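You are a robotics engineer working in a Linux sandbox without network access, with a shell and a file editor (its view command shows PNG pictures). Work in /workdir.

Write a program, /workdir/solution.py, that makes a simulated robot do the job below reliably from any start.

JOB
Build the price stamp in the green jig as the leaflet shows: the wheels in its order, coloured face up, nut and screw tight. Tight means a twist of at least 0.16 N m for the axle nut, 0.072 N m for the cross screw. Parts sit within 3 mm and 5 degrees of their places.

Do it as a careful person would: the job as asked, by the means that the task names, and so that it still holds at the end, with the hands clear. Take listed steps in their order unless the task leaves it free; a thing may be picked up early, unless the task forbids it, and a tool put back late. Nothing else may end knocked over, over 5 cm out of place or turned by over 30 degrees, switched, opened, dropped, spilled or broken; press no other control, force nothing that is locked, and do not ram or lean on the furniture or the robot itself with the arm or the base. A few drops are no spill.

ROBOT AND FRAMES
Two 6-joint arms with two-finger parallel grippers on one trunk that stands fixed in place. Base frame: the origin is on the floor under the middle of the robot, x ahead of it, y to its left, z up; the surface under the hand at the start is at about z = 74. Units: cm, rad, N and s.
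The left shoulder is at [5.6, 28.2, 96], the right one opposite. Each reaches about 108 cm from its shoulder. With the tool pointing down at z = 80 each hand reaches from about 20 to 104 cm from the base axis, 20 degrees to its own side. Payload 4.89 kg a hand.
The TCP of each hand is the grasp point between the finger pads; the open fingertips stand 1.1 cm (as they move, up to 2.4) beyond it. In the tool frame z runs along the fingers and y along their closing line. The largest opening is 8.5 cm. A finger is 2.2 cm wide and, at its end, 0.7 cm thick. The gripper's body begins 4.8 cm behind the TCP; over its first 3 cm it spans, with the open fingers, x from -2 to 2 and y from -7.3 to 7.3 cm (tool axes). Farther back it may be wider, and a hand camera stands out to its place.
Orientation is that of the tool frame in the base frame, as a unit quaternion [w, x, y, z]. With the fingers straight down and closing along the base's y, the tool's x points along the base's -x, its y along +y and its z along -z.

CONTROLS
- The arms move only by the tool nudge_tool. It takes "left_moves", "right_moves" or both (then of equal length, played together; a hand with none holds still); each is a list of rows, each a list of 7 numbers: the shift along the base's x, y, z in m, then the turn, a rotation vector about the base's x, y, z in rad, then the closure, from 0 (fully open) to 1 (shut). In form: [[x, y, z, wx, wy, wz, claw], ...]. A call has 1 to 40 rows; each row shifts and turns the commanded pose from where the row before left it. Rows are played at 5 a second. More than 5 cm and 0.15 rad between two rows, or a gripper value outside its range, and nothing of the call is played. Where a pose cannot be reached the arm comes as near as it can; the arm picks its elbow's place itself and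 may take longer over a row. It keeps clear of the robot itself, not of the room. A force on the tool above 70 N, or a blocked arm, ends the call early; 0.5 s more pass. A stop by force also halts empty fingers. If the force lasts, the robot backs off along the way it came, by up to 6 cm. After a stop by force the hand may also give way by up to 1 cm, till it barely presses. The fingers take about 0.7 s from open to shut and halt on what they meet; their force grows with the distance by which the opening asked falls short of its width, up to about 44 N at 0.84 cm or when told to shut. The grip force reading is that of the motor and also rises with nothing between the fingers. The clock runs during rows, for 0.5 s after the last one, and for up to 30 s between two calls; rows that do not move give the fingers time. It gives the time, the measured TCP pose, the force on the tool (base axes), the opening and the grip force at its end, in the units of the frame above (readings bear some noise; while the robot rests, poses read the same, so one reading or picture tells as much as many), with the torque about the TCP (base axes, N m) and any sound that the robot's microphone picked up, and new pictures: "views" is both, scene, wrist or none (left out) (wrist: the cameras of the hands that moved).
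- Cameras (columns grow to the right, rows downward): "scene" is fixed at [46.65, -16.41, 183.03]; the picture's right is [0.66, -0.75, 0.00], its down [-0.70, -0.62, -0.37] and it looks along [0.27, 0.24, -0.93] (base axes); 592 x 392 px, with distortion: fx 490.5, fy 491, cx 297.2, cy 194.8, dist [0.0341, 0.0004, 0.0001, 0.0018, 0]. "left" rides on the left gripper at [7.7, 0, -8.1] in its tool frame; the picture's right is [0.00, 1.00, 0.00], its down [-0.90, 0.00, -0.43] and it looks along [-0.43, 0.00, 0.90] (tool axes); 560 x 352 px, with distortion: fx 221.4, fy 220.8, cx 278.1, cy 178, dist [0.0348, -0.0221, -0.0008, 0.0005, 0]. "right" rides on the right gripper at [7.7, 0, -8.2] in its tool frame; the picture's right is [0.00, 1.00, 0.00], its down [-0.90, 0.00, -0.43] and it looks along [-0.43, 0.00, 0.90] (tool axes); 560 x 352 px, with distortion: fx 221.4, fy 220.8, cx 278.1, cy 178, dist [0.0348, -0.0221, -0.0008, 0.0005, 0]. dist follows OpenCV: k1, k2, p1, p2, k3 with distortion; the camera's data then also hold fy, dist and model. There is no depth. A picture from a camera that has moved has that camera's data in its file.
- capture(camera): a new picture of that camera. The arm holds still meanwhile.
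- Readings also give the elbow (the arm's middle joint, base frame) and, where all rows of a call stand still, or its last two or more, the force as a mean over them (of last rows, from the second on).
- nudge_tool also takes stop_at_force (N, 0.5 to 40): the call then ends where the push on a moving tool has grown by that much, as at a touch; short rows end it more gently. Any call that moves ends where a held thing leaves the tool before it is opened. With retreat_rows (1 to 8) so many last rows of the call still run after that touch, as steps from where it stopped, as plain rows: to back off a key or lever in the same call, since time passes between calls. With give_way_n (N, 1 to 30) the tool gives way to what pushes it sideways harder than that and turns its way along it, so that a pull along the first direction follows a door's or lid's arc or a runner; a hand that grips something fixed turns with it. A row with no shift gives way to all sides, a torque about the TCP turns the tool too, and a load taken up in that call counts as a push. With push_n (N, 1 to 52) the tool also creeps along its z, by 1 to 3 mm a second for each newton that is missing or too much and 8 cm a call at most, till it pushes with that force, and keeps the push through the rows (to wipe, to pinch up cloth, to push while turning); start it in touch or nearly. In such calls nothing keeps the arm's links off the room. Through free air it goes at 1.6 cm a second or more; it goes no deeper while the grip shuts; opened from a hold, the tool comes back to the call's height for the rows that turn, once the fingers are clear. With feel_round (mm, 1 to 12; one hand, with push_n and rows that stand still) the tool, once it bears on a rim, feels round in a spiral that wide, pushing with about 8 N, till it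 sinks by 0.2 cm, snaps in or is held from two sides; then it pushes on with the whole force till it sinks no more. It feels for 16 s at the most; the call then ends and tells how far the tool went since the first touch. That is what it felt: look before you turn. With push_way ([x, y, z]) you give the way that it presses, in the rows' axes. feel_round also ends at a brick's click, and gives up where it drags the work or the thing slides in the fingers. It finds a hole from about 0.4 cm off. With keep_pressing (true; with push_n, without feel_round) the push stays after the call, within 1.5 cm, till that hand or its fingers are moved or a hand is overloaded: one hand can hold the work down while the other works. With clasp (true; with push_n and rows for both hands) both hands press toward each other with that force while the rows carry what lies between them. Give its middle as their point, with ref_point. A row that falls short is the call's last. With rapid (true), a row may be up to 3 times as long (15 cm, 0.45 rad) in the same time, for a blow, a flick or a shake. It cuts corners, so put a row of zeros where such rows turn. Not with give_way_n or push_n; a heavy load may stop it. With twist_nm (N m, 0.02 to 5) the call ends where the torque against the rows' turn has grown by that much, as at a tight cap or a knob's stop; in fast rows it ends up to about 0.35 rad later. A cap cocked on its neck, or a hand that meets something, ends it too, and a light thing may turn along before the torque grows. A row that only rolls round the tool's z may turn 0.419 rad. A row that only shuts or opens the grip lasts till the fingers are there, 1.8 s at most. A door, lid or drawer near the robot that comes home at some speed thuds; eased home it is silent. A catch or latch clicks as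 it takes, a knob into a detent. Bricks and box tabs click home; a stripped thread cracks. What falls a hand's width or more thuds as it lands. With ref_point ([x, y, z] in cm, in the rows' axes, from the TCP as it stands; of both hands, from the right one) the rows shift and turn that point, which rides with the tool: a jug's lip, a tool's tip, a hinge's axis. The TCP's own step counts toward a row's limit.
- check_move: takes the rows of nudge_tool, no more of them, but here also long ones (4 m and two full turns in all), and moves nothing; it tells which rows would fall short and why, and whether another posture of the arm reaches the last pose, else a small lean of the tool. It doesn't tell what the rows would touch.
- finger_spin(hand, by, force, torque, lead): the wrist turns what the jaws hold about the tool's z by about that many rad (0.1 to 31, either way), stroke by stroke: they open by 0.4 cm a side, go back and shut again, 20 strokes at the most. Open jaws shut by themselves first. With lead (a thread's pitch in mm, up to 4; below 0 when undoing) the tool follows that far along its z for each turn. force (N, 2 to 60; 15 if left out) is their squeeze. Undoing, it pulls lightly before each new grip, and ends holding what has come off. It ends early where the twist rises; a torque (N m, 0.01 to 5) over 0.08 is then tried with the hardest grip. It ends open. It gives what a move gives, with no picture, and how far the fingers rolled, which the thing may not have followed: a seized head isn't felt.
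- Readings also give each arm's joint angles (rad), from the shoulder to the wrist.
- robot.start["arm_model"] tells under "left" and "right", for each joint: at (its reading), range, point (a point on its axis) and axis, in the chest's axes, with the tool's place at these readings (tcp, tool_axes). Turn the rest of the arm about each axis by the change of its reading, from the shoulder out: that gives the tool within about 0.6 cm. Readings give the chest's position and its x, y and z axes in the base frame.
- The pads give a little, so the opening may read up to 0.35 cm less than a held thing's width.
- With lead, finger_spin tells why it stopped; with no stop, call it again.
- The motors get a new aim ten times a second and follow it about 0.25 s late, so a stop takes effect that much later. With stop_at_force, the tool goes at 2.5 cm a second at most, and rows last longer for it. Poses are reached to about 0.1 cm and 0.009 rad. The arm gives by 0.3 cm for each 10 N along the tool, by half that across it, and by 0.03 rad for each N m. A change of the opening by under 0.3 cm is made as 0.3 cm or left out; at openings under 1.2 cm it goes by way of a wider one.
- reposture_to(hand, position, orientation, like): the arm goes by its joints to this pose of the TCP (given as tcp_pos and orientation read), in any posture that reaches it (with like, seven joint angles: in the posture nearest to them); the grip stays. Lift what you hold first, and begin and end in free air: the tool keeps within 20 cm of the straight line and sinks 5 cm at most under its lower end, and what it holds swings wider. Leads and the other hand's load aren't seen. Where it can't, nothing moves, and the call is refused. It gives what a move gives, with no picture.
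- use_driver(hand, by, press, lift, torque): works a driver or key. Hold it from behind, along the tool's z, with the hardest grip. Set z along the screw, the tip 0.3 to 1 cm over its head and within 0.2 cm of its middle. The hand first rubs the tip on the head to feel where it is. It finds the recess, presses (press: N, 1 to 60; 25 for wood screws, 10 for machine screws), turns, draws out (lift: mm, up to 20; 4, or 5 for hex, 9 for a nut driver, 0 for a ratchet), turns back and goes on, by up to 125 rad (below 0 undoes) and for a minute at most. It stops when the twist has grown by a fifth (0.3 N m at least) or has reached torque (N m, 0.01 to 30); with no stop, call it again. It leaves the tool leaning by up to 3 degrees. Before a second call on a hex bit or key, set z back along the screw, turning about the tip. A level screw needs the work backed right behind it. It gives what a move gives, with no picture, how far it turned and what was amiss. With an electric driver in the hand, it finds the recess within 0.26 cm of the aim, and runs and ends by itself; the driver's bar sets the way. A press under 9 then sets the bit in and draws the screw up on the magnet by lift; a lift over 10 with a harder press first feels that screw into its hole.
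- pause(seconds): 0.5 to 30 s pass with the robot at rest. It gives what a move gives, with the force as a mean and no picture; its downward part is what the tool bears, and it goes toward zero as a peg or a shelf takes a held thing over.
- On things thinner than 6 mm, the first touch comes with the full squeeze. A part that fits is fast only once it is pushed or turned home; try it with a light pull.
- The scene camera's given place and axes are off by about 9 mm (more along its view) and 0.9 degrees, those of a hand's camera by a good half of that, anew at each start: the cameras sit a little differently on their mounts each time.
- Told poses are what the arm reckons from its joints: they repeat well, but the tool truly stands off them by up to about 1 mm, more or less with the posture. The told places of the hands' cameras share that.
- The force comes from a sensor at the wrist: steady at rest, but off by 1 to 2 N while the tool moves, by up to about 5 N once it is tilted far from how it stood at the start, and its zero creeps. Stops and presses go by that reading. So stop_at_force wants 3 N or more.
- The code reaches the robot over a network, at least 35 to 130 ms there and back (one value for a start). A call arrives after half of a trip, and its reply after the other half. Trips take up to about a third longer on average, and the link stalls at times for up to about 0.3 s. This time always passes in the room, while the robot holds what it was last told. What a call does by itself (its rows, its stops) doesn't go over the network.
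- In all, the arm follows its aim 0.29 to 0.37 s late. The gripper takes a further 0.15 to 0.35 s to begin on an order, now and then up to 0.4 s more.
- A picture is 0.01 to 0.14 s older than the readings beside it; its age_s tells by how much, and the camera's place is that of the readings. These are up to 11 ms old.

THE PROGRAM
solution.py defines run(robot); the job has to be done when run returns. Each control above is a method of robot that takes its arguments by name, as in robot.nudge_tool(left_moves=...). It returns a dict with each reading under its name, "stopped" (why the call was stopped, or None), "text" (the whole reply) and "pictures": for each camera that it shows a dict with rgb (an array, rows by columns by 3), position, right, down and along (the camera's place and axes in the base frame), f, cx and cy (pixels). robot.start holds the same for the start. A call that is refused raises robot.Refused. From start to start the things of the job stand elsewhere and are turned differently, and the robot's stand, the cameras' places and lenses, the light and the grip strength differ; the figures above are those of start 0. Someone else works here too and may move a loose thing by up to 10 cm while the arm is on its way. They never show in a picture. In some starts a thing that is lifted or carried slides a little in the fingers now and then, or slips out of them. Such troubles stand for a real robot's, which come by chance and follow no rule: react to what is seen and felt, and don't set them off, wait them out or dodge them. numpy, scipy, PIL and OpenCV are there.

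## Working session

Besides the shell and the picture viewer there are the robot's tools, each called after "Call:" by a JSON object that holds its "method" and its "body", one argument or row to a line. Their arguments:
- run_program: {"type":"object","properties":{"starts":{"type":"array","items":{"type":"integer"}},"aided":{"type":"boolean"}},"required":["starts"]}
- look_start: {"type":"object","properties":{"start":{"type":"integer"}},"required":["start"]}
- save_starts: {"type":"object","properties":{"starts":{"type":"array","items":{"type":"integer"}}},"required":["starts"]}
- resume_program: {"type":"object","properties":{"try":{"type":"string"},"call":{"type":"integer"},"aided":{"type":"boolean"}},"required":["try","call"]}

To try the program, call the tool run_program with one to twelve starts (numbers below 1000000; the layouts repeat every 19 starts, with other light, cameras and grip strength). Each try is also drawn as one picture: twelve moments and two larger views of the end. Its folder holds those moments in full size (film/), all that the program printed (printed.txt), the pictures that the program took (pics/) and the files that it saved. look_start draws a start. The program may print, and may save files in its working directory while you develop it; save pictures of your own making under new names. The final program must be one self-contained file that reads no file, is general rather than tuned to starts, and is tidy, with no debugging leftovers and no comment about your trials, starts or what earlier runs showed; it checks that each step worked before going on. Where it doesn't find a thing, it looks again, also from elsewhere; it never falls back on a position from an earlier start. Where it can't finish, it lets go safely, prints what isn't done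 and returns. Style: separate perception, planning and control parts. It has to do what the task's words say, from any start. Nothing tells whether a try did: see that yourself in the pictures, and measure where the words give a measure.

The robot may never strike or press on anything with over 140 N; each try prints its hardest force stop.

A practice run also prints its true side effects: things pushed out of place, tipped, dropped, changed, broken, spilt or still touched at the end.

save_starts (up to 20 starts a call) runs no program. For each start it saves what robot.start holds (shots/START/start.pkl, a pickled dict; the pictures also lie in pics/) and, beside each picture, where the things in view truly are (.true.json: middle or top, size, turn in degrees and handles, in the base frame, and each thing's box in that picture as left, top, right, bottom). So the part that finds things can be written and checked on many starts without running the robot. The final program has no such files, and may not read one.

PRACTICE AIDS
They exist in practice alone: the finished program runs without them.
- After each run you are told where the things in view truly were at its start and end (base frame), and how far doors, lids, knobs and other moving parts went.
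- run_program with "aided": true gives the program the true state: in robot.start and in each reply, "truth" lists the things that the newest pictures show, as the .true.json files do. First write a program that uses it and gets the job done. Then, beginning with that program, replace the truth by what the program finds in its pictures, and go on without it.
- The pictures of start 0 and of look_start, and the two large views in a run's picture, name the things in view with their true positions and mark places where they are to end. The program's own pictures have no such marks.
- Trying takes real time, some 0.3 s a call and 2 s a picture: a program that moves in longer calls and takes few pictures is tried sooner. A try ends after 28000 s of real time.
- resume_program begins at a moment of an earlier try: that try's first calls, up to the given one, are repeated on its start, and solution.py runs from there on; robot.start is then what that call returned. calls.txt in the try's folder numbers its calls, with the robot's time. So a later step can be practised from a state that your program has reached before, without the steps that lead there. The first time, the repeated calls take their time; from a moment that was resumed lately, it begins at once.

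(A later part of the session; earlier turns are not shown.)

Call:
{"method": "run_program", "body": {
  "starts": [0]
}}

```text
start 0: the program ran to its end; ended at 118 s after 88 calls; force stops 0; side effects: none; picture: runs/004_start0/film.png
truly, at the start (base frame, cm): axle plate middle [66.3, 1.4, 78.2], turned 71.0 degrees; handle block middle [78.2, -40.8, 76.5], turned 143.0 degrees; cover plate middle [72.3, -16.0, 75.5], turned -90.0 degrees; type wheel middle [54.4, 20.3, 74.4], turned -22.0 degrees; spacer middle [86.4, 39.2, 75.5], turned -90.0 degrees; type wheel middle [86.4, 13.9, 74.4], turned -33.0 degrees; spacer middle [86.4, 33.4, 75.5], turned -90.0 degrees; type wheel middle [64.8, 10.4, 74.4], turned -62.0 degrees; spacer middle [86.4, 27.6, 75.5], turned -90.0 degrees; type wheel middle [75.6, 25.6, 74.9], turned 166.0 degrees; spacer middle [86.4, 21.8, 75.5], turned -90.0 degrees; type wheel middle [77.1, 38.5, 74.9], turned -127.0 degrees; axle nut middle [98.8, -22.4, 74.7], turned 62.0 degrees; cross screw middle [78.6, -8.4, 74.3], turned -65.0 degrees; stubby screwdriver middle [72.3, -27.5, 76.1], turned -90.0 degrees; frame tray middle [78.8, -22.5, 75.1], turned -90.0 degrees
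truly, at the end (base frame, cm): axle plate middle [66.3, 1.4, 78.2], turned 71.0 degrees; handle block middle [78.2, -40.8, 76.5], turned 143.0 degrees; cover plate middle [72.3, -16.0, 75.5], turned -90.0 degrees; type wheel middle [54.4, 20.3, 74.4], turned -22.0 degrees; spacer middle [86.4, 39.2, 75.5], turned -90.0 degrees; type wheel middle [86.4, 13.9, 74.4], turned -33.0 degrees; spacer middle [86.4, 33.4, 75.5], turned -90.0 degrees; type wheel middle [64.8, 10.4, 74.4], turned -62.0 degrees; spacer middle [86.4, 27.6, 75.5], turned -90.0 degrees; type wheel middle [75.6, 25.6, 74.9], turned 166.0 degrees; spacer middle [86.4, 21.8, 75.5], turned -90.0 degrees; type wheel middle [77.1, 38.5, 74.9], turned -127.0 degrees; axle nut middle [98.8, -22.4, 74.7], turned 62.0 degrees; cross screw middle [78.6, -8.4, 74.3], turned -65.0 degrees; stubby screwdriver middle [72.3, -27.5, 76.1], turned -90.0 degrees; frame tray middle [78.8, -22.5, 75.1], turned -90.0 degrees
2] [0.0, -0.15, 1.51] [0.01, 0.01, 0.0] 2.55 0.0 94.6 None
go right [ 55.  -20.   77.2] err [0.05 0.07 0.03] [0.    0.004 0.   ] t 96.2 stop None F [-0.6, 0.3, 0.4] op 1.75
cl 0.8 [55.05, -19.93, 77.22] [-0.002, 0.0, 1.0, 0.0] [-0.6, 0.2, 1.0] [-0.69, 0.32, 0.6] [-0.04, -0.09, -0.02] 1.75 0.1 97.6 None
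touch [55.05, -19.92, 76.41] [-0.002, 0.0, 1.0, 0.0] [-0.2, 0.1, 1.5] None [-0.03, -0.06, 0.0] 1.75 0.1 100.5 stopped in row 11 (right hand): the force on the tool changed by as much as was asked; the commanded pose now lies on the row's line, as far along as the tool got
pause [55.05, -19.92, 76.41] [-0.002, 0.0, 1.0, 0.0] [-0.2, 0.0, 1.0] [-0.26, 0.09, 1.01] [-0.02, -0.04, 0.0] 1.75 0.0 102.1 None
go right [ 55.  -20.   77.2] err [ 0.   -0.03 -0.04] [0.    0.004 0.   ] t 103.7 stop None F [-0.1, -0.1, 0.3] op 0.87
cl 0.9 [55.0, -20.03, 77.15] [-0.002, 0.0, 1.0, 0.0] [-0.2, -0.1, -0.1] [-0.16, -0.08, -0.03] [0.01, -0.02, 0.0] 0.87 0.1 105.1 None
touch [54.99, -20.03, 76.41] [-0.002, 0.0, 1.0, 0.0] [-0.1, -0.1, 0.8] None [0.0, -0.04, 0.01] 0.87 0.0 107.9 stopped in row 11 (right hand): the force on the tool changed by as much as was asked; the commanded pose now lies on the row's line, as far along as the tool got
pause [54.99, -20.03, 76.41] [-0.002, 0.0, 1.0, 0.0] [-0.3, -0.3, 0.2] [-0.11, -0.21, 0.49] [0.03, -0.06, 0.01] 0.87 0.0 109.5 None
go right [ 55.  -20.   77.2] err [-0.01 -0.06  0.01] [ 0.    -0.008  0.   ] t 111.1 stop None F [0.4, -0.4, 0.2] op 0.0
cl 1 [54.99, -20.06, 77.21] [0.004, 0.0, 1.0, 0.0] [0.2, -0.4, 0.2] [0.16, -0.31, 0.12] [0.05, 0.04, -0.01] 0.0 34.6 112.5 None
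touch [54.95, -20.05, 76.39] [0.004, 0.0, 1.0, 0.0] [0.4, -0.5, 1.0] None [0.07, 0.05, 0.0] 0.0 35.4 115.2 stopped in row 10 (right hand): the force on the tool changed by as much as was asked; the commanded pose now lies on the row's line, as far along as the tool got
pause [54.95, -20.05, 76.39] [0.004, 0.0, 1.0, 0.0] [0.2, -0.4, 0.8] [0.13, -0.38, 0.9] [0.04, 0.04, 0.0] 0.0 34.7 116.8 None
go right [ 55 -20  85] err [ 0.05  0.01 -0.03] [0.    0.002 0.   ] t 118.1 stop None F [-0.4, 0.7, -0.1] op 0.0
{'stopped': None, 'text': 'right hand would fall short: row 1 (row 1: joint 3 at its end (1 is at the shoulder); short by 9.3 cm and 0.0 rad; no clear posture reaches the last pose from here)', 'right hand would fall short': 'row 1 (row 1: joint 3 at its end (1 is at the shoulder); short by 9.3 cm and 0.0 rad; no clear posture reaches the last pose from here)', 'pictures': {}}
```

```bash
cd /workdir; cat runs/004_start0/printed.txt
```

```text
go right [ 55 -20  80] err [-0.01  0.02 -0.01] [ 0.    -0.002  0.   ] t 1.9 stop None F [-0.2, -0.1, 0.5] op 8.51
zero [54.97, -19.98, 79.97] [0.0, 0.0, 1.0, 0.0] [-0.1, 0.4, 0.6] [-0.39, -0.04, 0.67] [-0.05, -0.01, 0.0] 8.51 0.0 2.9 None
zero [54.97, -19.98, 79.97] [0.0, 0.0, 1.0, 0.0] [-0.4, 0.0, 0.6] [-0.36, -0.03, 0.7] [0.0, -0.06, 0.0] 8.51 0.0 3.9 None
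zero [54.97, -19.98, 79.97] [0.0, 0.0, 1.0, 0.0] [-0.5, -0.1, 0.8] [-0.38, 0.0, 0.67] [0.02, -0.07, 0.0] 8.51 0.1 4.8 None
x+.02 [54.97, -19.98, 79.97] [0.0, 0.0, 1.0, 0.0] [-0.5, 0.2, 0.7] None [-0.02, -0.06, 0.0] 8.51 0.1 5.8 None
x+.02 [54.97, -19.98, 79.97] [0.0, 0.0, 1.0, 0.0] [-0.5, -0.1, 0.8] None [0.02, -0.06, 0.01] 8.51 0.1 6.7 None
x+.02 [54.97, -19.98, 79.97] [0.0, 0.0, 1.0, 0.0] [-0.7, -0.2, 0.9] None [0.03, -0.1, 0.0] 8.51 0.0 7.7 None
x+.02 [55.05, -19.91, 79.98] [0.0, 0.0, 1.0, 0.0] [-0.6, -0.1, 0.6] None [0.01, -0.09, 0.0] 8.51 0.1 8.6 None
x+.02 [55.13, -19.98, 79.97] [0.0, 0.0, 1.0, 0.0] [-0.1, 0.7, 0.4] None [-0.09, -0.01, 0.01] 8.51 0.0 9.6 None
x+.02 [55.12, -19.96, 79.99] [0.0, 0.0, 1.0, 0.0] [-0.3, 0.5, 0.5] None [-0.08, -0.04, 0.0] 8.51 0.1 10.6 None
x+.02 [55.12, -19.96, 79.98] [0.0, 0.0, 1.0, 0.0] [0.0, 0.4, 0.6] None [-0.06, 0.01, 0.01] 8.51 0.1 11.5 None
x+.02 [55.12, -19.96, 79.98] [0.0, 0.0, 1.0, 0.0] [-0.3, 0.5, 0.7] None [-0.07, -0.04, 0.0] 8.51 0.0 12.5 None
x-.02 [55.12, -19.96, 79.98] [0.0, 0.0, 1.0, 0.0] [-0.1, 0.3, 0.4] None [-0.05, -0.02, 0.0] 8.51 0.0 13.4 None
x-.02 [55.11, -19.96, 79.98] [0.0, 0.0, 1.0, 0.0] [-0.1, 0.5, 0.9] None [-0.08, -0.02, 0.0] 8.51 0.1 14.4 None
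x-.02 [55.11, -19.96, 79.98] [0.0, 0.0, 1.0, 0.0] [0.1, 0.3, 0.7] None [-0.05, 0.02, 0.01] 8.51 0.1 15.3 None
x-.02 [55.11, -19.96, 79.98] [0.0, 0.0, 1.0, 0.0] [-0.2, 0.5, 0.7] None [-0.08, -0.03, 0.01] 8.51 0.0 16.3 None
x-.02 [55.11, -19.96, 79.98] [0.0, 0.0, 1.0, 0.0] [0.0, 0.5, 0.7] None [-0.08, -0.01, 0.01] 8.51 0.0 17.2 None
x-.02 [55.11, -19.96, 79.98] [0.0, 0.0, 1.0, 0.0] [-0.1, 0.5, 0.4] None [-0.08, -0.01, 0.01] 8.51 0.2 18.2 None
x-.02 [55.03, -19.95, 80.0] [0.0, 0.0, 1.0, 0.0] [0.0, -0.1, 0.5] None [0.01, 0.0, 0.01] 8.51 0.0 19.1 None
x-.02 [55.03, -19.95, 79.99] [0.0, 0.0, 1.0, 0.0] [-0.2, -0.3, 0.7] None [0.04, -0.02, 0.0] 8.51 0.0 20.1 None
y+.05 [55.03, -19.95, 80.0] [0.0, 0.0, 1.0, 0.0] [-0.1, 0.0, 0.8] None [0.0, -0.01, 0.0] 8.51 0.0 21.0 None
y+.05 [54.94, -19.89, 79.99] [0.0, 0.0, 1.0, 0.0] [-0.1, -0.1, 0.7] None [0.01, 0.0, 0.0] 8.51 0.0 22.0 None
y+.05 [55.03, -19.81, 79.99] [0.0, 0.0, 1.0, 0.0] [-0.1, -0.1, 0.6] None [0.03, -0.02, 0.0] 8.51 0.0 22.9 None
y+.05 [55.01, -19.78, 79.99] [0.0, 0.0, 1.0, 0.0] [-0.2, -0.6, 0.3] None [0.09, -0.02, 0.0] 8.51 0.1 24.1 None
y+.05 [54.99, -19.76, 79.99] [0.0, 0.0, 1.0, 0.0] [-0.1, 0.1, 0.4] None [-0.01, -0.02, -0.01] 8.51 0.2 25.0 None
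y-.05 [54.99, -19.76, 79.99] [0.0, 0.0, 1.0, 0.0] [-0.1, 0.1, 0.0] None [-0.01, -0.01, -0.01] 8.51 0.0 26.0 None
y-.05 [54.99, -19.76, 79.99] [0.0, 0.0, 1.0, 0.0] [-0.4, -0.3, 0.2] None [0.04, -0.05, 0.0] 8.51 0.1 26.9 None
y-.05 [54.97, -19.87, 80.01] [0.0, 0.0, 1.0, 0.0] [-0.4, -0.1, 0.3] None [0.01, -0.04, -0.01] 8.51 0.1 27.9 None
y-.05 [54.96, -19.86, 80.0] [0.0, 0.0, 1.0, 0.0] [-0.3, -0.2, 0.4] None [0.03, -0.03, 0.0] 8.51 0.0 28.8 None
y-.05 [55.05, -19.93, 80.01] [0.0, 0.0, 1.0, 0.0] [-0.2, 0.1, 0.5] None [-0.02, -0.01, 0.0] 8.51 0.1 29.8 None
pause [55.05, -19.93, 80.01] [0.0, 0.0, 1.0, 0.0] [0.1, -0.1, 0.3] [-0.07, -0.08, 0.38] [-0.01, 0.02, 0.0] 8.51 0.1 31.4 None
pause [55.05, -19.93, 80.01] [0.0, 0.0, 1.0, 0.0] [-0.1, -0.2, 0.4] [-0.04, -0.11, 0.37] [0.02, 0.0, 0.0] 8.51 0.0 32.9 None
pause [55.05, -19.93, 80.01] [0.0, 0.0, 1.0, 0.0] [0.0, -0.3, 0.5] [-0.06, -0.08, 0.43] [0.04, 0.01, 0.0] 8.51 0.1 34.5 None
z-.5 [54.98, -19.99, 79.51] [0.0, 0.0, 1.0, 0.0] [-0.2, -0.2, 0.8] None [0.03, -0.02, 0.01] 8.51 0.0 35.5 None
z-.5 [55.01, -19.97, 79.03] [0.0, 0.0, 1.0, 0.0] [0.3, -0.2, 0.4] None [0.02, 0.05, 0.0] 8.51 0.0 36.4 None
z-.5 [55.02, -19.98, 78.53] [0.0, 0.0, 1.0, 0.0] [-0.3, -0.6, 0.6] None [0.08, -0.04, 0.01] 8.51 0.1 37.4 None
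z-.5 [54.99, -19.98, 77.97] [0.0, 0.0, 1.0, 0.0] [-0.6, -0.4, 1.4] None [0.05, -0.07, 0.01] 8.51 0.1 38.3 None
z+1 [55.01, -19.96, 79.02] [0.0, 0.0, 1.0, 0.0] [0.3, -0.4, 0.0] None [0.04, 0.06, -0.02] 8.51 0.1 40.1 None
z+1 [55.0, -19.96, 80.02] [0.0, 0.0, 1.0, 0.0] [-0.3, 0.1, -0.3] None [-0.02, -0.03, -0.01] 8.51 0.1 41.8 None
z-1 [54.99, -19.95, 79.0] [0.0, 0.0, 1.0, 0.0] [-0.3, 0.0, 0.7] None [0.0, -0.03, -0.01] 8.51 0.1 43.6 None
z-1 [55.02, -19.96, 77.97] [0.0, 0.0, 1.0, 0.0] [0.3, -0.3, 1.1] None [0.04, 0.06, 0.01] 8.51 0.1 45.4 None
go right [ 55.  -20.   77.2] err [-0.04  0.    0.03] [0. 0. 0.] t 46.3 stop None F [-1.0, -0.3, 1.0] op 8.51
cl 0 [54.96, -19.99, 77.23] [0.0, 0.0, 1.0, 0.0] [-0.8, 0.0, 1.0] [-0.78, -0.16, 0.58] [-0.01, -0.11, 0.0] 8.51 0.1 47.7 None
touch [54.96, -19.99, 75.07] [0.0, 0.0, 1.0, 0.0] [-0.5, -0.3, 1.3] None [0.04, -0.09, 0.0] 8.51 0.2 53.3 stopped in row 25 (right hand): the force on the tool changed by as much as was asked; the commanded pose now lies on the row's line, as far along as the tool got
t: 53.3
left_tcp_pos: [55.93, 27.18, 99.41]
left_orientation: [0.0, 0.0, 1.0, 0.0]
left_wrist_force: [0.1, -0.2, 0.0]
left_torque: [0.03, 0.01, 0.0]
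left_opening: 8.51
left_gripper_force: 0.1
left_joint angles: [0.028, 0.094, 0.0, 1.861, 1.955, 1.571, 0.028]
left_elbow: [9.99, 41.2, 138.3]
right_tcp_pos: [54.96, -19.99, 75.07]
right_orientation: [0.0, 0.0, 1.0, 0.0]
right_wrist_force: [-0.5, -0.3, 1.3]
right_torque: [0.04, -0.09, 0.0]
right_opening: 8.51
right_gripper_force: 0.2
right_joint angles: [0.169, 0.531, 0.0, 2.061, 2.59, 1.571, 0.171]
right_elbow: [27.1, -37.7, 132.69]
right joints allow a turn about the tool's z of: [2.793, -3.142]
chest position: [0.02, -0.01, 95.99]
chest axes: [[1.0, 0.0, 0.0], [0.0, 1.0, 0.0], [0.0, 0.0, 1.0]]
stopped in row 25 (right hand): the force on the tool changed by as much as was asked; the commanded pose now lies on the row's line, as far along as the tool got
pause [54.96, -19.99, 75.07] [0.0, 0.0, 1.0, 0.0] [-0.3, 0.0, 1.4] [-0.33, -0.21, 1.16] [0.01, -0.03, 0.01] 8.51 0.1 54.9 None
go right [ 55.  -20.   77.2] err [-0.03  0.02 -0.04] [ 0.    -0.004  0.   ] t 56.5 stop None F [-0.4, 0.1, -0.1] op 6.84
cl 0.2 [54.97, -19.99, 77.16] [0.002, 0.0, 1.0, 0.0] [-0.7, 0.6, -0.1] [-0.43, 0.39, 0.09] [-0.08, -0.1, -0.01] 6.84 0.1 57.9 None
touch [54.98, -19.99, 75.64] [0.002, 0.0, 1.0, 0.0] [0.0, -0.3, 0.9] None [0.04, -0.01, 0.0] 6.84 0.4 62.3 stopped in row 19 (right hand): the force on the tool changed by as much as was asked; the commanded pose now lies on the row's line, as far along as the tool got
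pause [54.97, -19.99, 75.64] [0.002, 0.0, 1.0, 0.0] [0.1, -0.4, 0.6] [0.15, -0.33, 0.71] [0.03, 0.01, 0.0] 6.84 0.9 63.9 None
go right [ 55.  -20.   77.2] err [ 0.05 -0.02  0.  ] [0.002 0.004 0.   ] t 65.5 stop None F [0.7, -0.6, -0.3] op 5.13
cl 0.4 [55.05, -20.02, 77.2] [-0.002, 0.0, 1.0, 0.001] [0.5, -0.9, -0.4] [0.38, -0.51, -0.18] [0.11, 0.06, 0.0] 5.13 0.2 66.9 None
touch [55.06, -20.01, 76.06] [-0.002, 0.0, 1.0, 0.0] [0.1, -0.6, 1.5] None [0.07, 0.01, 0.01] 5.13 0.0 70.3 stopped in row 14 (right hand): the force on the tool changed by as much as was asked; the commanded pose now lies on the row's line, as far along as the tool got
pause [55.06, -20.01, 76.06] [-0.002, 0.0, 1.0, 0.0] [0.1, -0.7, 1.1] [0.07, -0.48, 1.28] [0.08, 0.04, 0.0] 5.13 0.0 71.9 None
go right [ 55.  -20.   77.2] err [-0.02 -0.04  0.03] [0.    0.004 0.   ] t 73.5 stop None F [-0.5, -0.2, 0.0] op 4.26
cl 0.5 [54.98, -20.04, 77.22] [-0.002, 0.0, 1.0, 0.0] [-0.5, 0.1, 0.4] [-0.43, -0.08, 0.23] [-0.01, -0.08, -0.01] 4.26 0.0 74.9 None
touch [54.98, -20.02, 76.21] [-0.002, 0.0, 1.0, 0.0] [-0.3, -0.2, 1.6] None [0.01, -0.04, 0.01] 4.26 0.1 78.0 stopped in row 12 (right hand): the force on the tool changed by as much as was asked; the commanded pose now lies on the row's line, as far along as the tool got
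pause [54.98, -20.02, 76.21] [-0.002, 0.0, 1.0, 0.0] [-0.3, -0.5, 1.0] [-0.29, -0.2, 0.99] [0.04, -0.05, 0.01] 4.26 0.1 79.5 None
go right [ 55.  -20.   77.2] err [-0.04 -0.03  0.  ] [0.    0.004 0.   ] t 81.2 stop None F [-0.1, -0.3, 0.1] op 3.46
cl 0.6 [54.96, -20.03, 77.19] [-0.002, 0.0, 1.0, 0.0] [-0.3, 0.1, -0.1] [-0.29, -0.08, 0.26] [-0.03, -0.05, -0.02] 3.46 0.1 82.5 None
touch [55.0, -20.0, 76.3] [-0.002, 0.0, 1.0, 0.0] [-0.4, 0.0, 1.0] None [-0.02, -0.07, 0.01] 3.46 0.1 85.7 stopped in row 12 (right hand): the force on the tool changed by as much as was asked; the commanded pose now lies on the row's line, as far along as the tool got
pause [55.0, -20.0, 76.3] [-0.002, 0.0, 1.0, 0.0] [-0.6, 0.1, 0.7] [-0.53, -0.09, 0.75] [-0.03, -0.09, 0.01] 3.46 0.0 87.2 None
go right [ 55.  -20.   77.2] err [-0.06 -0.02  0.01] [ 0.    -0.008  0.   ] t 88.9 stop None F [-0.8, -0.3, -0.3] op 2.51
cl 0.7 [54.94, -20.02, 77.2] [0.004, 0.0, 1.0, 0.0] [-1.0, 0.0, -0.7] [-0.91, -0.11, -0.23] [-0.01, -0.13, 0.0] 2.51 0.1 90.2 None
touch [54.96, -20.01, 76.38] [0.004, 0.0, 1.0, 0.0] [0.4, -0.2, 1.8] None [0.01, 0.03, 0.01] 2.51 0.0 93.0 stopped in row 11 (right hand): the force on the tool changed by as much as was asked; the commanded pose now lies on the row's line, as far along as the tool got
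pause [54.96, -20.01, 76.38] [0.004, 0.0, 1.0, 0.0] [0.0, -0.1, 1.2] [0.0, -0.15, 1.51] [0.01, 0.01, 0.0] 2.55 0.0 94.6 None
go right [ 55.  -20.   77.2] err [0.05 0.07 0.03] [0.    0.004 0.   ] t 96.2 stop None F [-0.6, 0.3, 0.4] op 1.75
cl 0.8 [55.05, -19.93, 77.22] [-0.002, 0.0, 1.0, 0.0] [-0.6, 0.2, 1.0] [-0.69, 0.32, 0.6] [-0.04, -0.09, -0.02] 1.75 0.1 97.6 None
touch [55.05, -19.92, 76.41] [-0.002, 0.0, 1.0, 0.0] [-0.2, 0.1, 1.5] None [-0.03, -0.06, 0.0] 1.75 0.1 100.5 stopped in row 11 (right hand): the force on the tool changed by as much as was asked; the commanded pose now lies on the row's line, as far along as the tool got
pause [55.05, -19.92, 76.41] [-0.002, 0.0, 1.0, 0.0] [-0.2, 0.0, 1.0] [-0.26, 0.09, 1.01] [-0.02, -0.04, 0.0] 1.75 0.0 102.1 None
go right [ 55.  -20.   77.2] err [ 0.   -0.03 -0.04] [0.    0.004 0.   ] t 103.7 stop None F [-0.1, -0.1, 0.3] op 0.87
cl 0.9 [55.0, -20.03, 77.15] [-0.002, 0.0, 1.0, 0.0] [-0.2, -0.1, -0.1] [-0.16, -0.08, -0.03] [0.01, -0.02, 0.0] 0.87 0.1 105.1 None
touch [54.99, -20.03, 76.41] [-0.002, 0.0, 1.0, 0.0] [-0.1, -0.1, 0.8] None [0.0, -0.04, 0.01] 0.87 0.0 107.9 stopped in row 11 (right hand): the force on the tool changed by as much as was asked; the commanded pose now lies on the row's line, as far along as the tool got
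pause [54.99, -20.03, 76.41] [-0.002, 0.0, 1.0, 0.0] [-0.3, -0.3, 0.2] [-0.11, -0.21, 0.49] [0.03, -0.06, 0.01] 0.87 0.0 109.5 None
go right [ 55.  -20.   77.2] err [-0.01 -0.06  0.01] [ 0.    -0.008  0.   ] t 111.1 stop None F [0.4, -0.4, 0.2] op 0.0
cl 1 [54.99, -20.06, 77.21] [0.004, 0.0, 1.0, 0.0] [0.2, -0.4, 0.2] [0.16, -0.31, 0.12] [0.05, 0.04, -0.01] 0.0 34.6 112.5 None
touch [54.95, -20.05, 76.39] [0.004, 0.0, 1.0, 0.0] [0.4, -0.5, 1.0] None [0.07, 0.05, 0.0] 0.0 35.4 115.2 stopped in row 10 (right hand): the force on the tool changed by as much as was asked; the commanded pose now lies on the row's line, as far along as the tool got
pause [54.95, -20.05, 76.39] [0.004, 0.0, 1.0, 0.0] [0.2, -0.4, 0.8] [0.13, -0.38, 0.9] [0.04, 0.04, 0.0] 0.0 34.7 116.8 None
go right [ 55 -20  85] err [ 0.05  0.01 -0.03] [0.    0.002 0.   ] t 118.1 stop None F [-0.4, 0.7, -0.1] op 0.0
{'stopped': None, 'text': 'right hand would fall short: row 1 (row 1: joint 3 at its end (1 is at the shoulder); short by 9.3 cm and 0.0 rad; no clear posture reaches the last pose from here)', 'right hand would fall short': 'row 1 (row 1: joint 3 at its end (1 is at the shoulder); short by 9.3 cm and 0.0 rad; no clear posture reaches the last pose from here)', 'pictures': {}}
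```

```bash
cd /workdir; cat > dev/p0_geometry.py <<'E'
import itertools
import math

import cv2
import numpy as np
from scipy import ndimage
from scipy.spatial.transform import Rotation

# ======================================================================================
# Geometry (cm, rad; poses are 4x4 matrices)
# ======================================================================================

EX, EY, EZ = np.eye(3)
DOWN = np.diag([-1.0, 1.0, -1.0])
rad = math.radians


def rot(vector):
    return cv2.Rodrigues(np.asarray(vector, float))[0]


def rotvec(matrix):
    return Rotation.from_matrix(matrix).as_rotvec()


def pose(position=(0, 0, 0), rotation=np.eye(3)):
    out = np.eye(4)
    out[:3, :3], out[:3, 3] = rotation, position
    return out


def inverse(frame):
    return pose(-frame[:3, :3].T @ frame[:3, 3], frame[:3, :3].T)


def apply(frame, points):
    return np.asarray(points, float) @ frame[:3, :3].T + frame[:3, 3]


def shifted(frame, shift):
    """The frame moved along the base's axes."""
    return pose(frame[:3, 3] + shift, frame[:3, :3])


def stepped(frame, step):
    """The frame moved and turned in its own axes by [x, y, z, wx, wy, wz]."""
    return frame @ pose(step[:3], rot(step[3:]))


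def level_pose(position, yaw=0.0):
    return pose(position, rot(EZ * yaw))


def yaw_of(frame):
    return math.atan2(frame[1, 0], frame[0, 0])


def lean_of(frame):
    return math.acos(min(1.0, frame[2, 2]))


def wrap(angle):
    return (angle + math.pi) % (2 * math.pi) - math.pi


def norm(vector):
    return float(np.linalg.norm(vector))


def unit(vectors):
    return vectors / np.maximum(np.linalg.norm(vectors, axis=-1, keepdims=True), 1e-9)


def tool_axes(heading=0.0, tilt=0.0):
    """Fingers down, the camera behind them; tilt swings the fingertips toward the heading."""
    return rot(EZ * heading) @ rot(EY * -tilt) @ DOWN
E
cat > dev/p1_camera.py <<'E'


# ======================================================================================
# Perception: cameras
# ======================================================================================

class Mount:
    """Where a hand's camera sits on its tool: as told, and as calibrated."""

    def __init__(self, tool, picture):
        self.told = inverse(tool) @ told_camera_pose(picture)
        self.true = self.told.copy()


def told_camera_pose(picture):
    u, _, vt = np.linalg.svd(np.column_stack([picture[k] for k in ("right", "down", "along")]))
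    return pose(picture["position"], u @ vt)


class View:
    """A picture with its lens and the pose of the tool that carried the camera."""

    def __init__(self, picture, mount, opening=8.5):
        self.rgb = np.asarray(picture["rgb"], np.float32)
        self.mount, self.opening = mount, opening
        self.tool = told_camera_pose(picture) @ inverse(mount.told)
        self.focal = np.array([picture["f"], picture.get("fy", picture["f"])], float)
        self.centre = np.array([picture["cx"], picture["cy"]], float)
        self.dist = np.array(picture.get("dist", np.zeros(5)), float)
        self.size = np.array(self.rgb.shape[1::-1])

    @property
    def camera(self):
        return self.tool @ self.mount.true

    @property
    def eye(self):
        return self.camera[:3, 3]

    def project(self, points):
        """Pixels of base-frame points; far outside the picture for those out of sight."""
        local = apply(inverse(self.camera), points)
        depth = np.maximum(local[..., 2], 1e-3)
        x, y = local[..., 0] / depth, local[..., 1] / depth
        r2 = x * x + y * y
        k1, k2, p1, p2, k3 = self.dist
        gain = 1 + r2 * (k1 + r2 * (k2 + r2 * k3))
        bent = np.stack([x * gain + 2 * p1 * x * y + p2 * (r2 + 2 * x * x),
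                         y * gain + p1 * (r2 + 2 * y * y) + 2 * p2 * x * y], -1)
        limit = 1.3 * np.sum((self.size / 2 / self.focal) ** 2)
        return np.where((r2 < limit)[..., None], bent * self.focal + self.centre, -1000.0)

    def rays(self, pixels):
        pixels = np.asarray(pixels, float)
        lens = np.array([[self.focal[0], 0, self.centre[0]], [0, self.focal[1], self.centre[1]], [0, 0, 1]])
        flat = cv2.undistortPointsIter(pixels.reshape(-1, 1, 2), lens, self.dist, None, None,
                                       (cv2.TERM_CRITERIA_COUNT, 20, 0)).reshape(pixels.shape)
        return unit(np.concatenate([flat, np.ones_like(flat[..., :1])], -1) @ self.camera[:3, :3].T)

    def on_plane(self, pixels, height):
        rays = self.rays(pixels)
        return self.eye + rays * ((height - self.eye[2]) / np.minimum(rays[..., 2], -1e-3))[..., None]


def sample(image, pixels, method=cv2.INTER_LINEAR):
    """The image's values at an array of pixels."""
    flat = pixels.reshape(-1, 2).astype(np.float32)
    rows = np.concatenate([flat, np.zeros((-len(flat) % 512, 2), np.float32)]).reshape(-1, 512, 2)
    values = cv2.remap(image, rows, None, method, borderMode=cv2.BORDER_REPLICATE)
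    return values.reshape(-1, *image.shape[2:])[:len(flat)].reshape(pixels.shape[:-1] + image.shape[2:])
E
cat > dev/util.py <<'E'
import pickle,glob,sys,os,json
_src=''.join(open(f).read() for f in sorted(glob.glob('/workdir/dev/p[0-9]*_*.py')))
open('/workdir/tmp/_all.py','w').write(_src)
exec(compile(_src,'/workdir/tmp/_all.py','exec'))
np.set_printoptions(precision=3,suppress=True,linewidth=170)
def qpose(r,h):
    q=r[h+'_orientation']; return pose(r[h+'_tcp_pos'],Rotation.from_quat([q[1],q[2],q[3],q[0]]).as_matrix())
def mounts(start):
    s=pickle.load(open(f'/workdir/shots/{start}/start.pkl','rb'))
    return {h:Mount(qpose(s,h),s['pictures'][h]) for h in ('left','right')}
def load(f,m,**k): return View(pickle.load(open(f,'rb')),m,**k)
def grid(ims,cols,out):
    H=max(i.shape[0] for i in ims);W=max(i.shape[1] for i in ims)
    ims=[np.clip(i,0,255).astype(np.uint8) for i in ims]
    ims=[np.dstack([i]*3) if i.ndim==2 else i for i in ims]
    ims=[cv2.copyMakeBorder(i,0,H-i.shape[0],0,W-i.shape[1],0) for i in ims]
    while len(ims)%cols: ims.append(ims[0]*0)
    cv2.imwrite(out,np.vstack([np.hstack(ims[i:i+cols]) for i in range(0,len(ims),cols)])[:,:,::-1])
def ortho(v,F,xr,yr,res,ticks=True):
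    "plane z=0 of frame F; x to the right, y up"
    xs=np.arange(xr[0],xr[1],res); ys=np.arange(yr[1],yr[0],-res)
    X,Y=np.meshgrid(xs,ys)
    im=sample(v.rgb,v.project(apply(F,np.stack([X,Y,0*X],-1))),cv2.INTER_CUBIC)
    return im
E
cat > tmp/t1.py <<'E'
exec(open('/workdir/dev/util.py').read())
from scipy.optimize import least_squares
M=mounts(0); R='/workdir/runs/003_start0/'
def green(rgb): return (rgb[...,1]-(rgb[...,0]*.75+rgb[...,2]*.25))/(rgb.sum(-1)/3+8)
for h in ('right','left'):
    V=[load(R+f'{h[0]}j{i}.pkl',M[h]) for i in range(11)]
    obs=[]
    P0=np.array([[78.5+a*3.2,3.6+b*7.9,74.9] for a in(-1,1) for b in(-1,1)])
    for k,v in enumerate(V):
        g=cv2.GaussianBlur(v.rgb,(0,0),1)
        lum=g[...,0]
        th=cv2.morphologyEx(lum,cv2.MORPH_TOPHAT,np.ones((15,15)))
        n,lab,st,ce=cv2.connectedComponentsWithStats((th>30).astype(np.uint8))
        gr=green(g)>.25
        c=[]
        for i in range(1,n):
            if not 6<st[i,4]<200: continue
            m=(lab==i).astype(np.uint8); ring=cv2.dilate(m,np.ones((7,7)))>cv2.dilate(m,np.ones((5,5)))
            if gr[ring].mean()>.6: c.append(ce[i])
        c=np.array(c); W=v.on_plane(c,74.9)
        for j in range(4):
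            d=np.linalg.norm(W-P0[j],axis=1)
            if d.min()<2.2: obs.append((k,j,c[d.argmin()]))
    def f(x):
        M[h].true=stepped(M[h].told,x[:6]); P=x[6:].reshape(4,3)
        return np.concatenate([V[k].project(P[j])-c for k,j,c in obs])
    s=least_squares(f,np.r_[np.zeros(6),P0.ravel()],loss='soft_l1',f_scale=.5)
    r=f(s.x); print(h,len(obs),s.x[:3],np.degrees(s.x[3:6]),r.std()); print(s.x[6:].reshape(4,3))
pickle.dump({h:M[h].true for h in M},open('/workdir/tmp/m0.pkl','wb'))
P=s.x[6:].reshape(4,3); c=P.mean(0)
ims=[]
V=[load(R+f'rj{i}.pkl',M['right']) for i in range(11)]
for z in (74.8,75.0,75.2):
  F=level_pose([c[0],c[1],z],-np.pi/2)
  ims.append(2*np.mean([ortho(v,F,(-11,11),(-6,6),.025) for v in V],0))
ims+= [2*ortho(V[i],F,(-11,11),(-6,6),.025) for i in (1,2,3)]
grid(ims,2,'/workdir/tmp/a.png')
E
python3 tmp/t1.py
```

```text
Traceback (most recent call last):
  File "/workdir/tmp/t1.py", line 20, in <module>
    c=np.array(c); W=v.on_plane(c,74.9)
                     ~~~~~~~~~~^^^^^^^^
  File "/workdir/tmp/_all.py", line 137, in on_plane
    rays = self.rays(pixels)
  File "/workdir/tmp/_all.py", line 132, in rays
    flat = cv2.undistortPointsIter(pixels.reshape(-1, 1, 2), lens, self.dist, None, None,
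           ~~~~~~~~~~~~~~~~~~~~~~~^^^^^^^^^^^^^^^^^^^^^^^^^^^^^^^^^^^^^^^^^^^^^^^^^^^^^^^
cv2.error: OpenCV(4.12.0) /io/opencv/modules/calib3d/src/undistort.dispatch.cpp:347: error: (-215:Assertion failed) CV_IS_MAT(_src) && CV_IS_MAT(_dst) && (_src->rows == 1 || _src->cols == 1) && (_dst->rows == 1 || _dst->cols == 1) && _src->cols + _src->rows - 1 == _dst->rows + _dst->cols - 1 && (CV_MAT_TYPE(_src->type) == CV_32FC2 || CV_MAT_TYPE(_src->type) == CV_64FC2) && (CV_MAT_TYPE(_dst->type) == CV_32FC2 || CV_MAT_TYPE(_dst->type) == CV_64FC2) in function 'cvUndistortPointsInternal'
```

View /workdir/tmp/a.png

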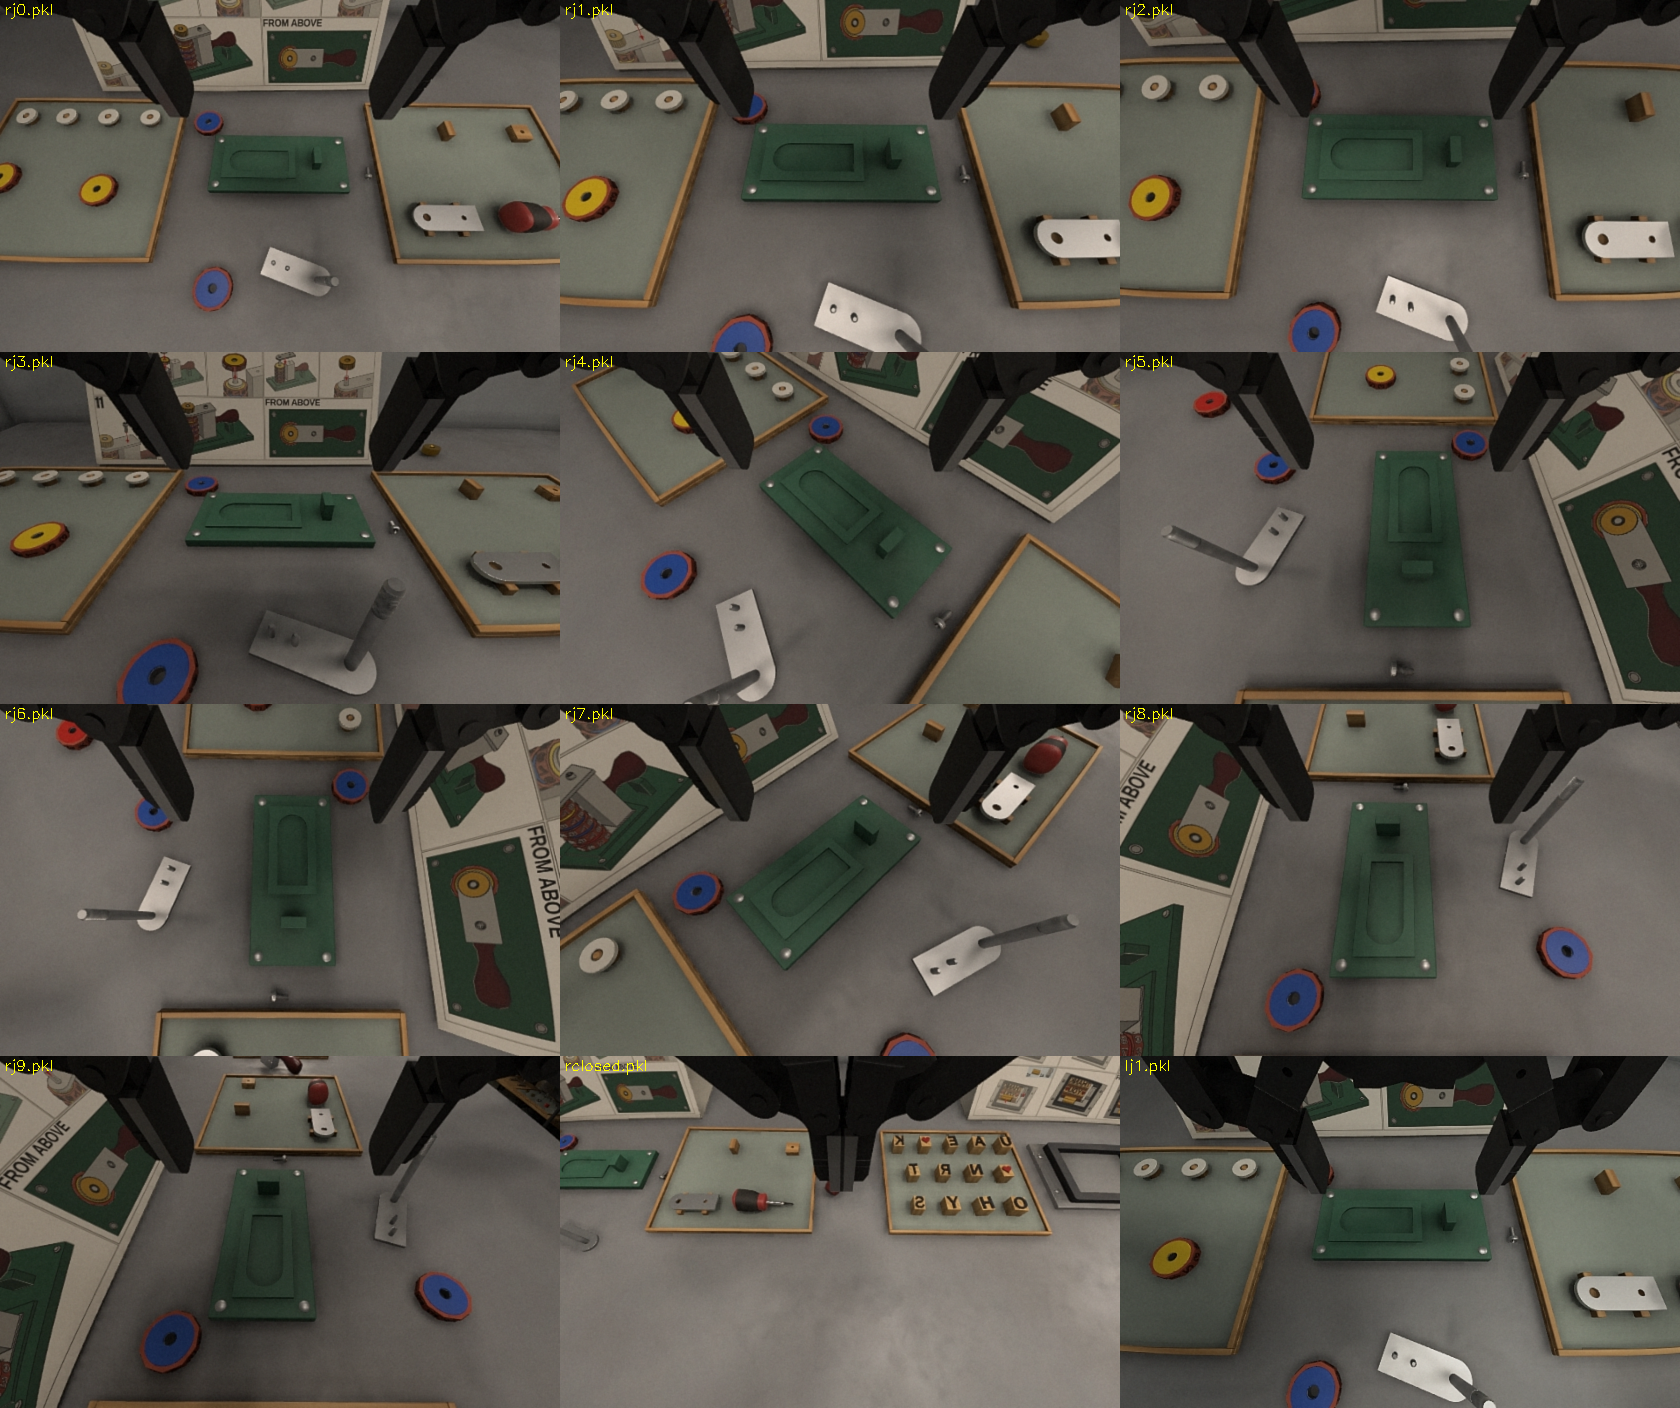

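```bash
cd /workdir; sed -i 's/gr=green(g)>.25/gr=green(g)>.15/; s/c=np.array(c); W=/if not c: continue\n        c=np.array(c); W=/' tmp/t1.py; python3 tmp/t1.py
```

```text
right 38 [ 0.09  -0.31   1.083] [ 0.231 -0.498 -0.518] 0.22670082173381037
[[76.292 -4.739 74.949]
 [76.307 11.464 74.96 ]
 [82.932 -4.756 74.843]
 [82.896 11.47  74.976]]
left 41 [ 0.016  0.142 -0.879] [-0.254  0.073 -0.49 ] 0.33657949283849636
[[76.518 -4.45  74.872]
 [76.46  11.626 74.898]
 [83.035 -4.407 74.886]
 [82.982 11.653 74.896]]
```

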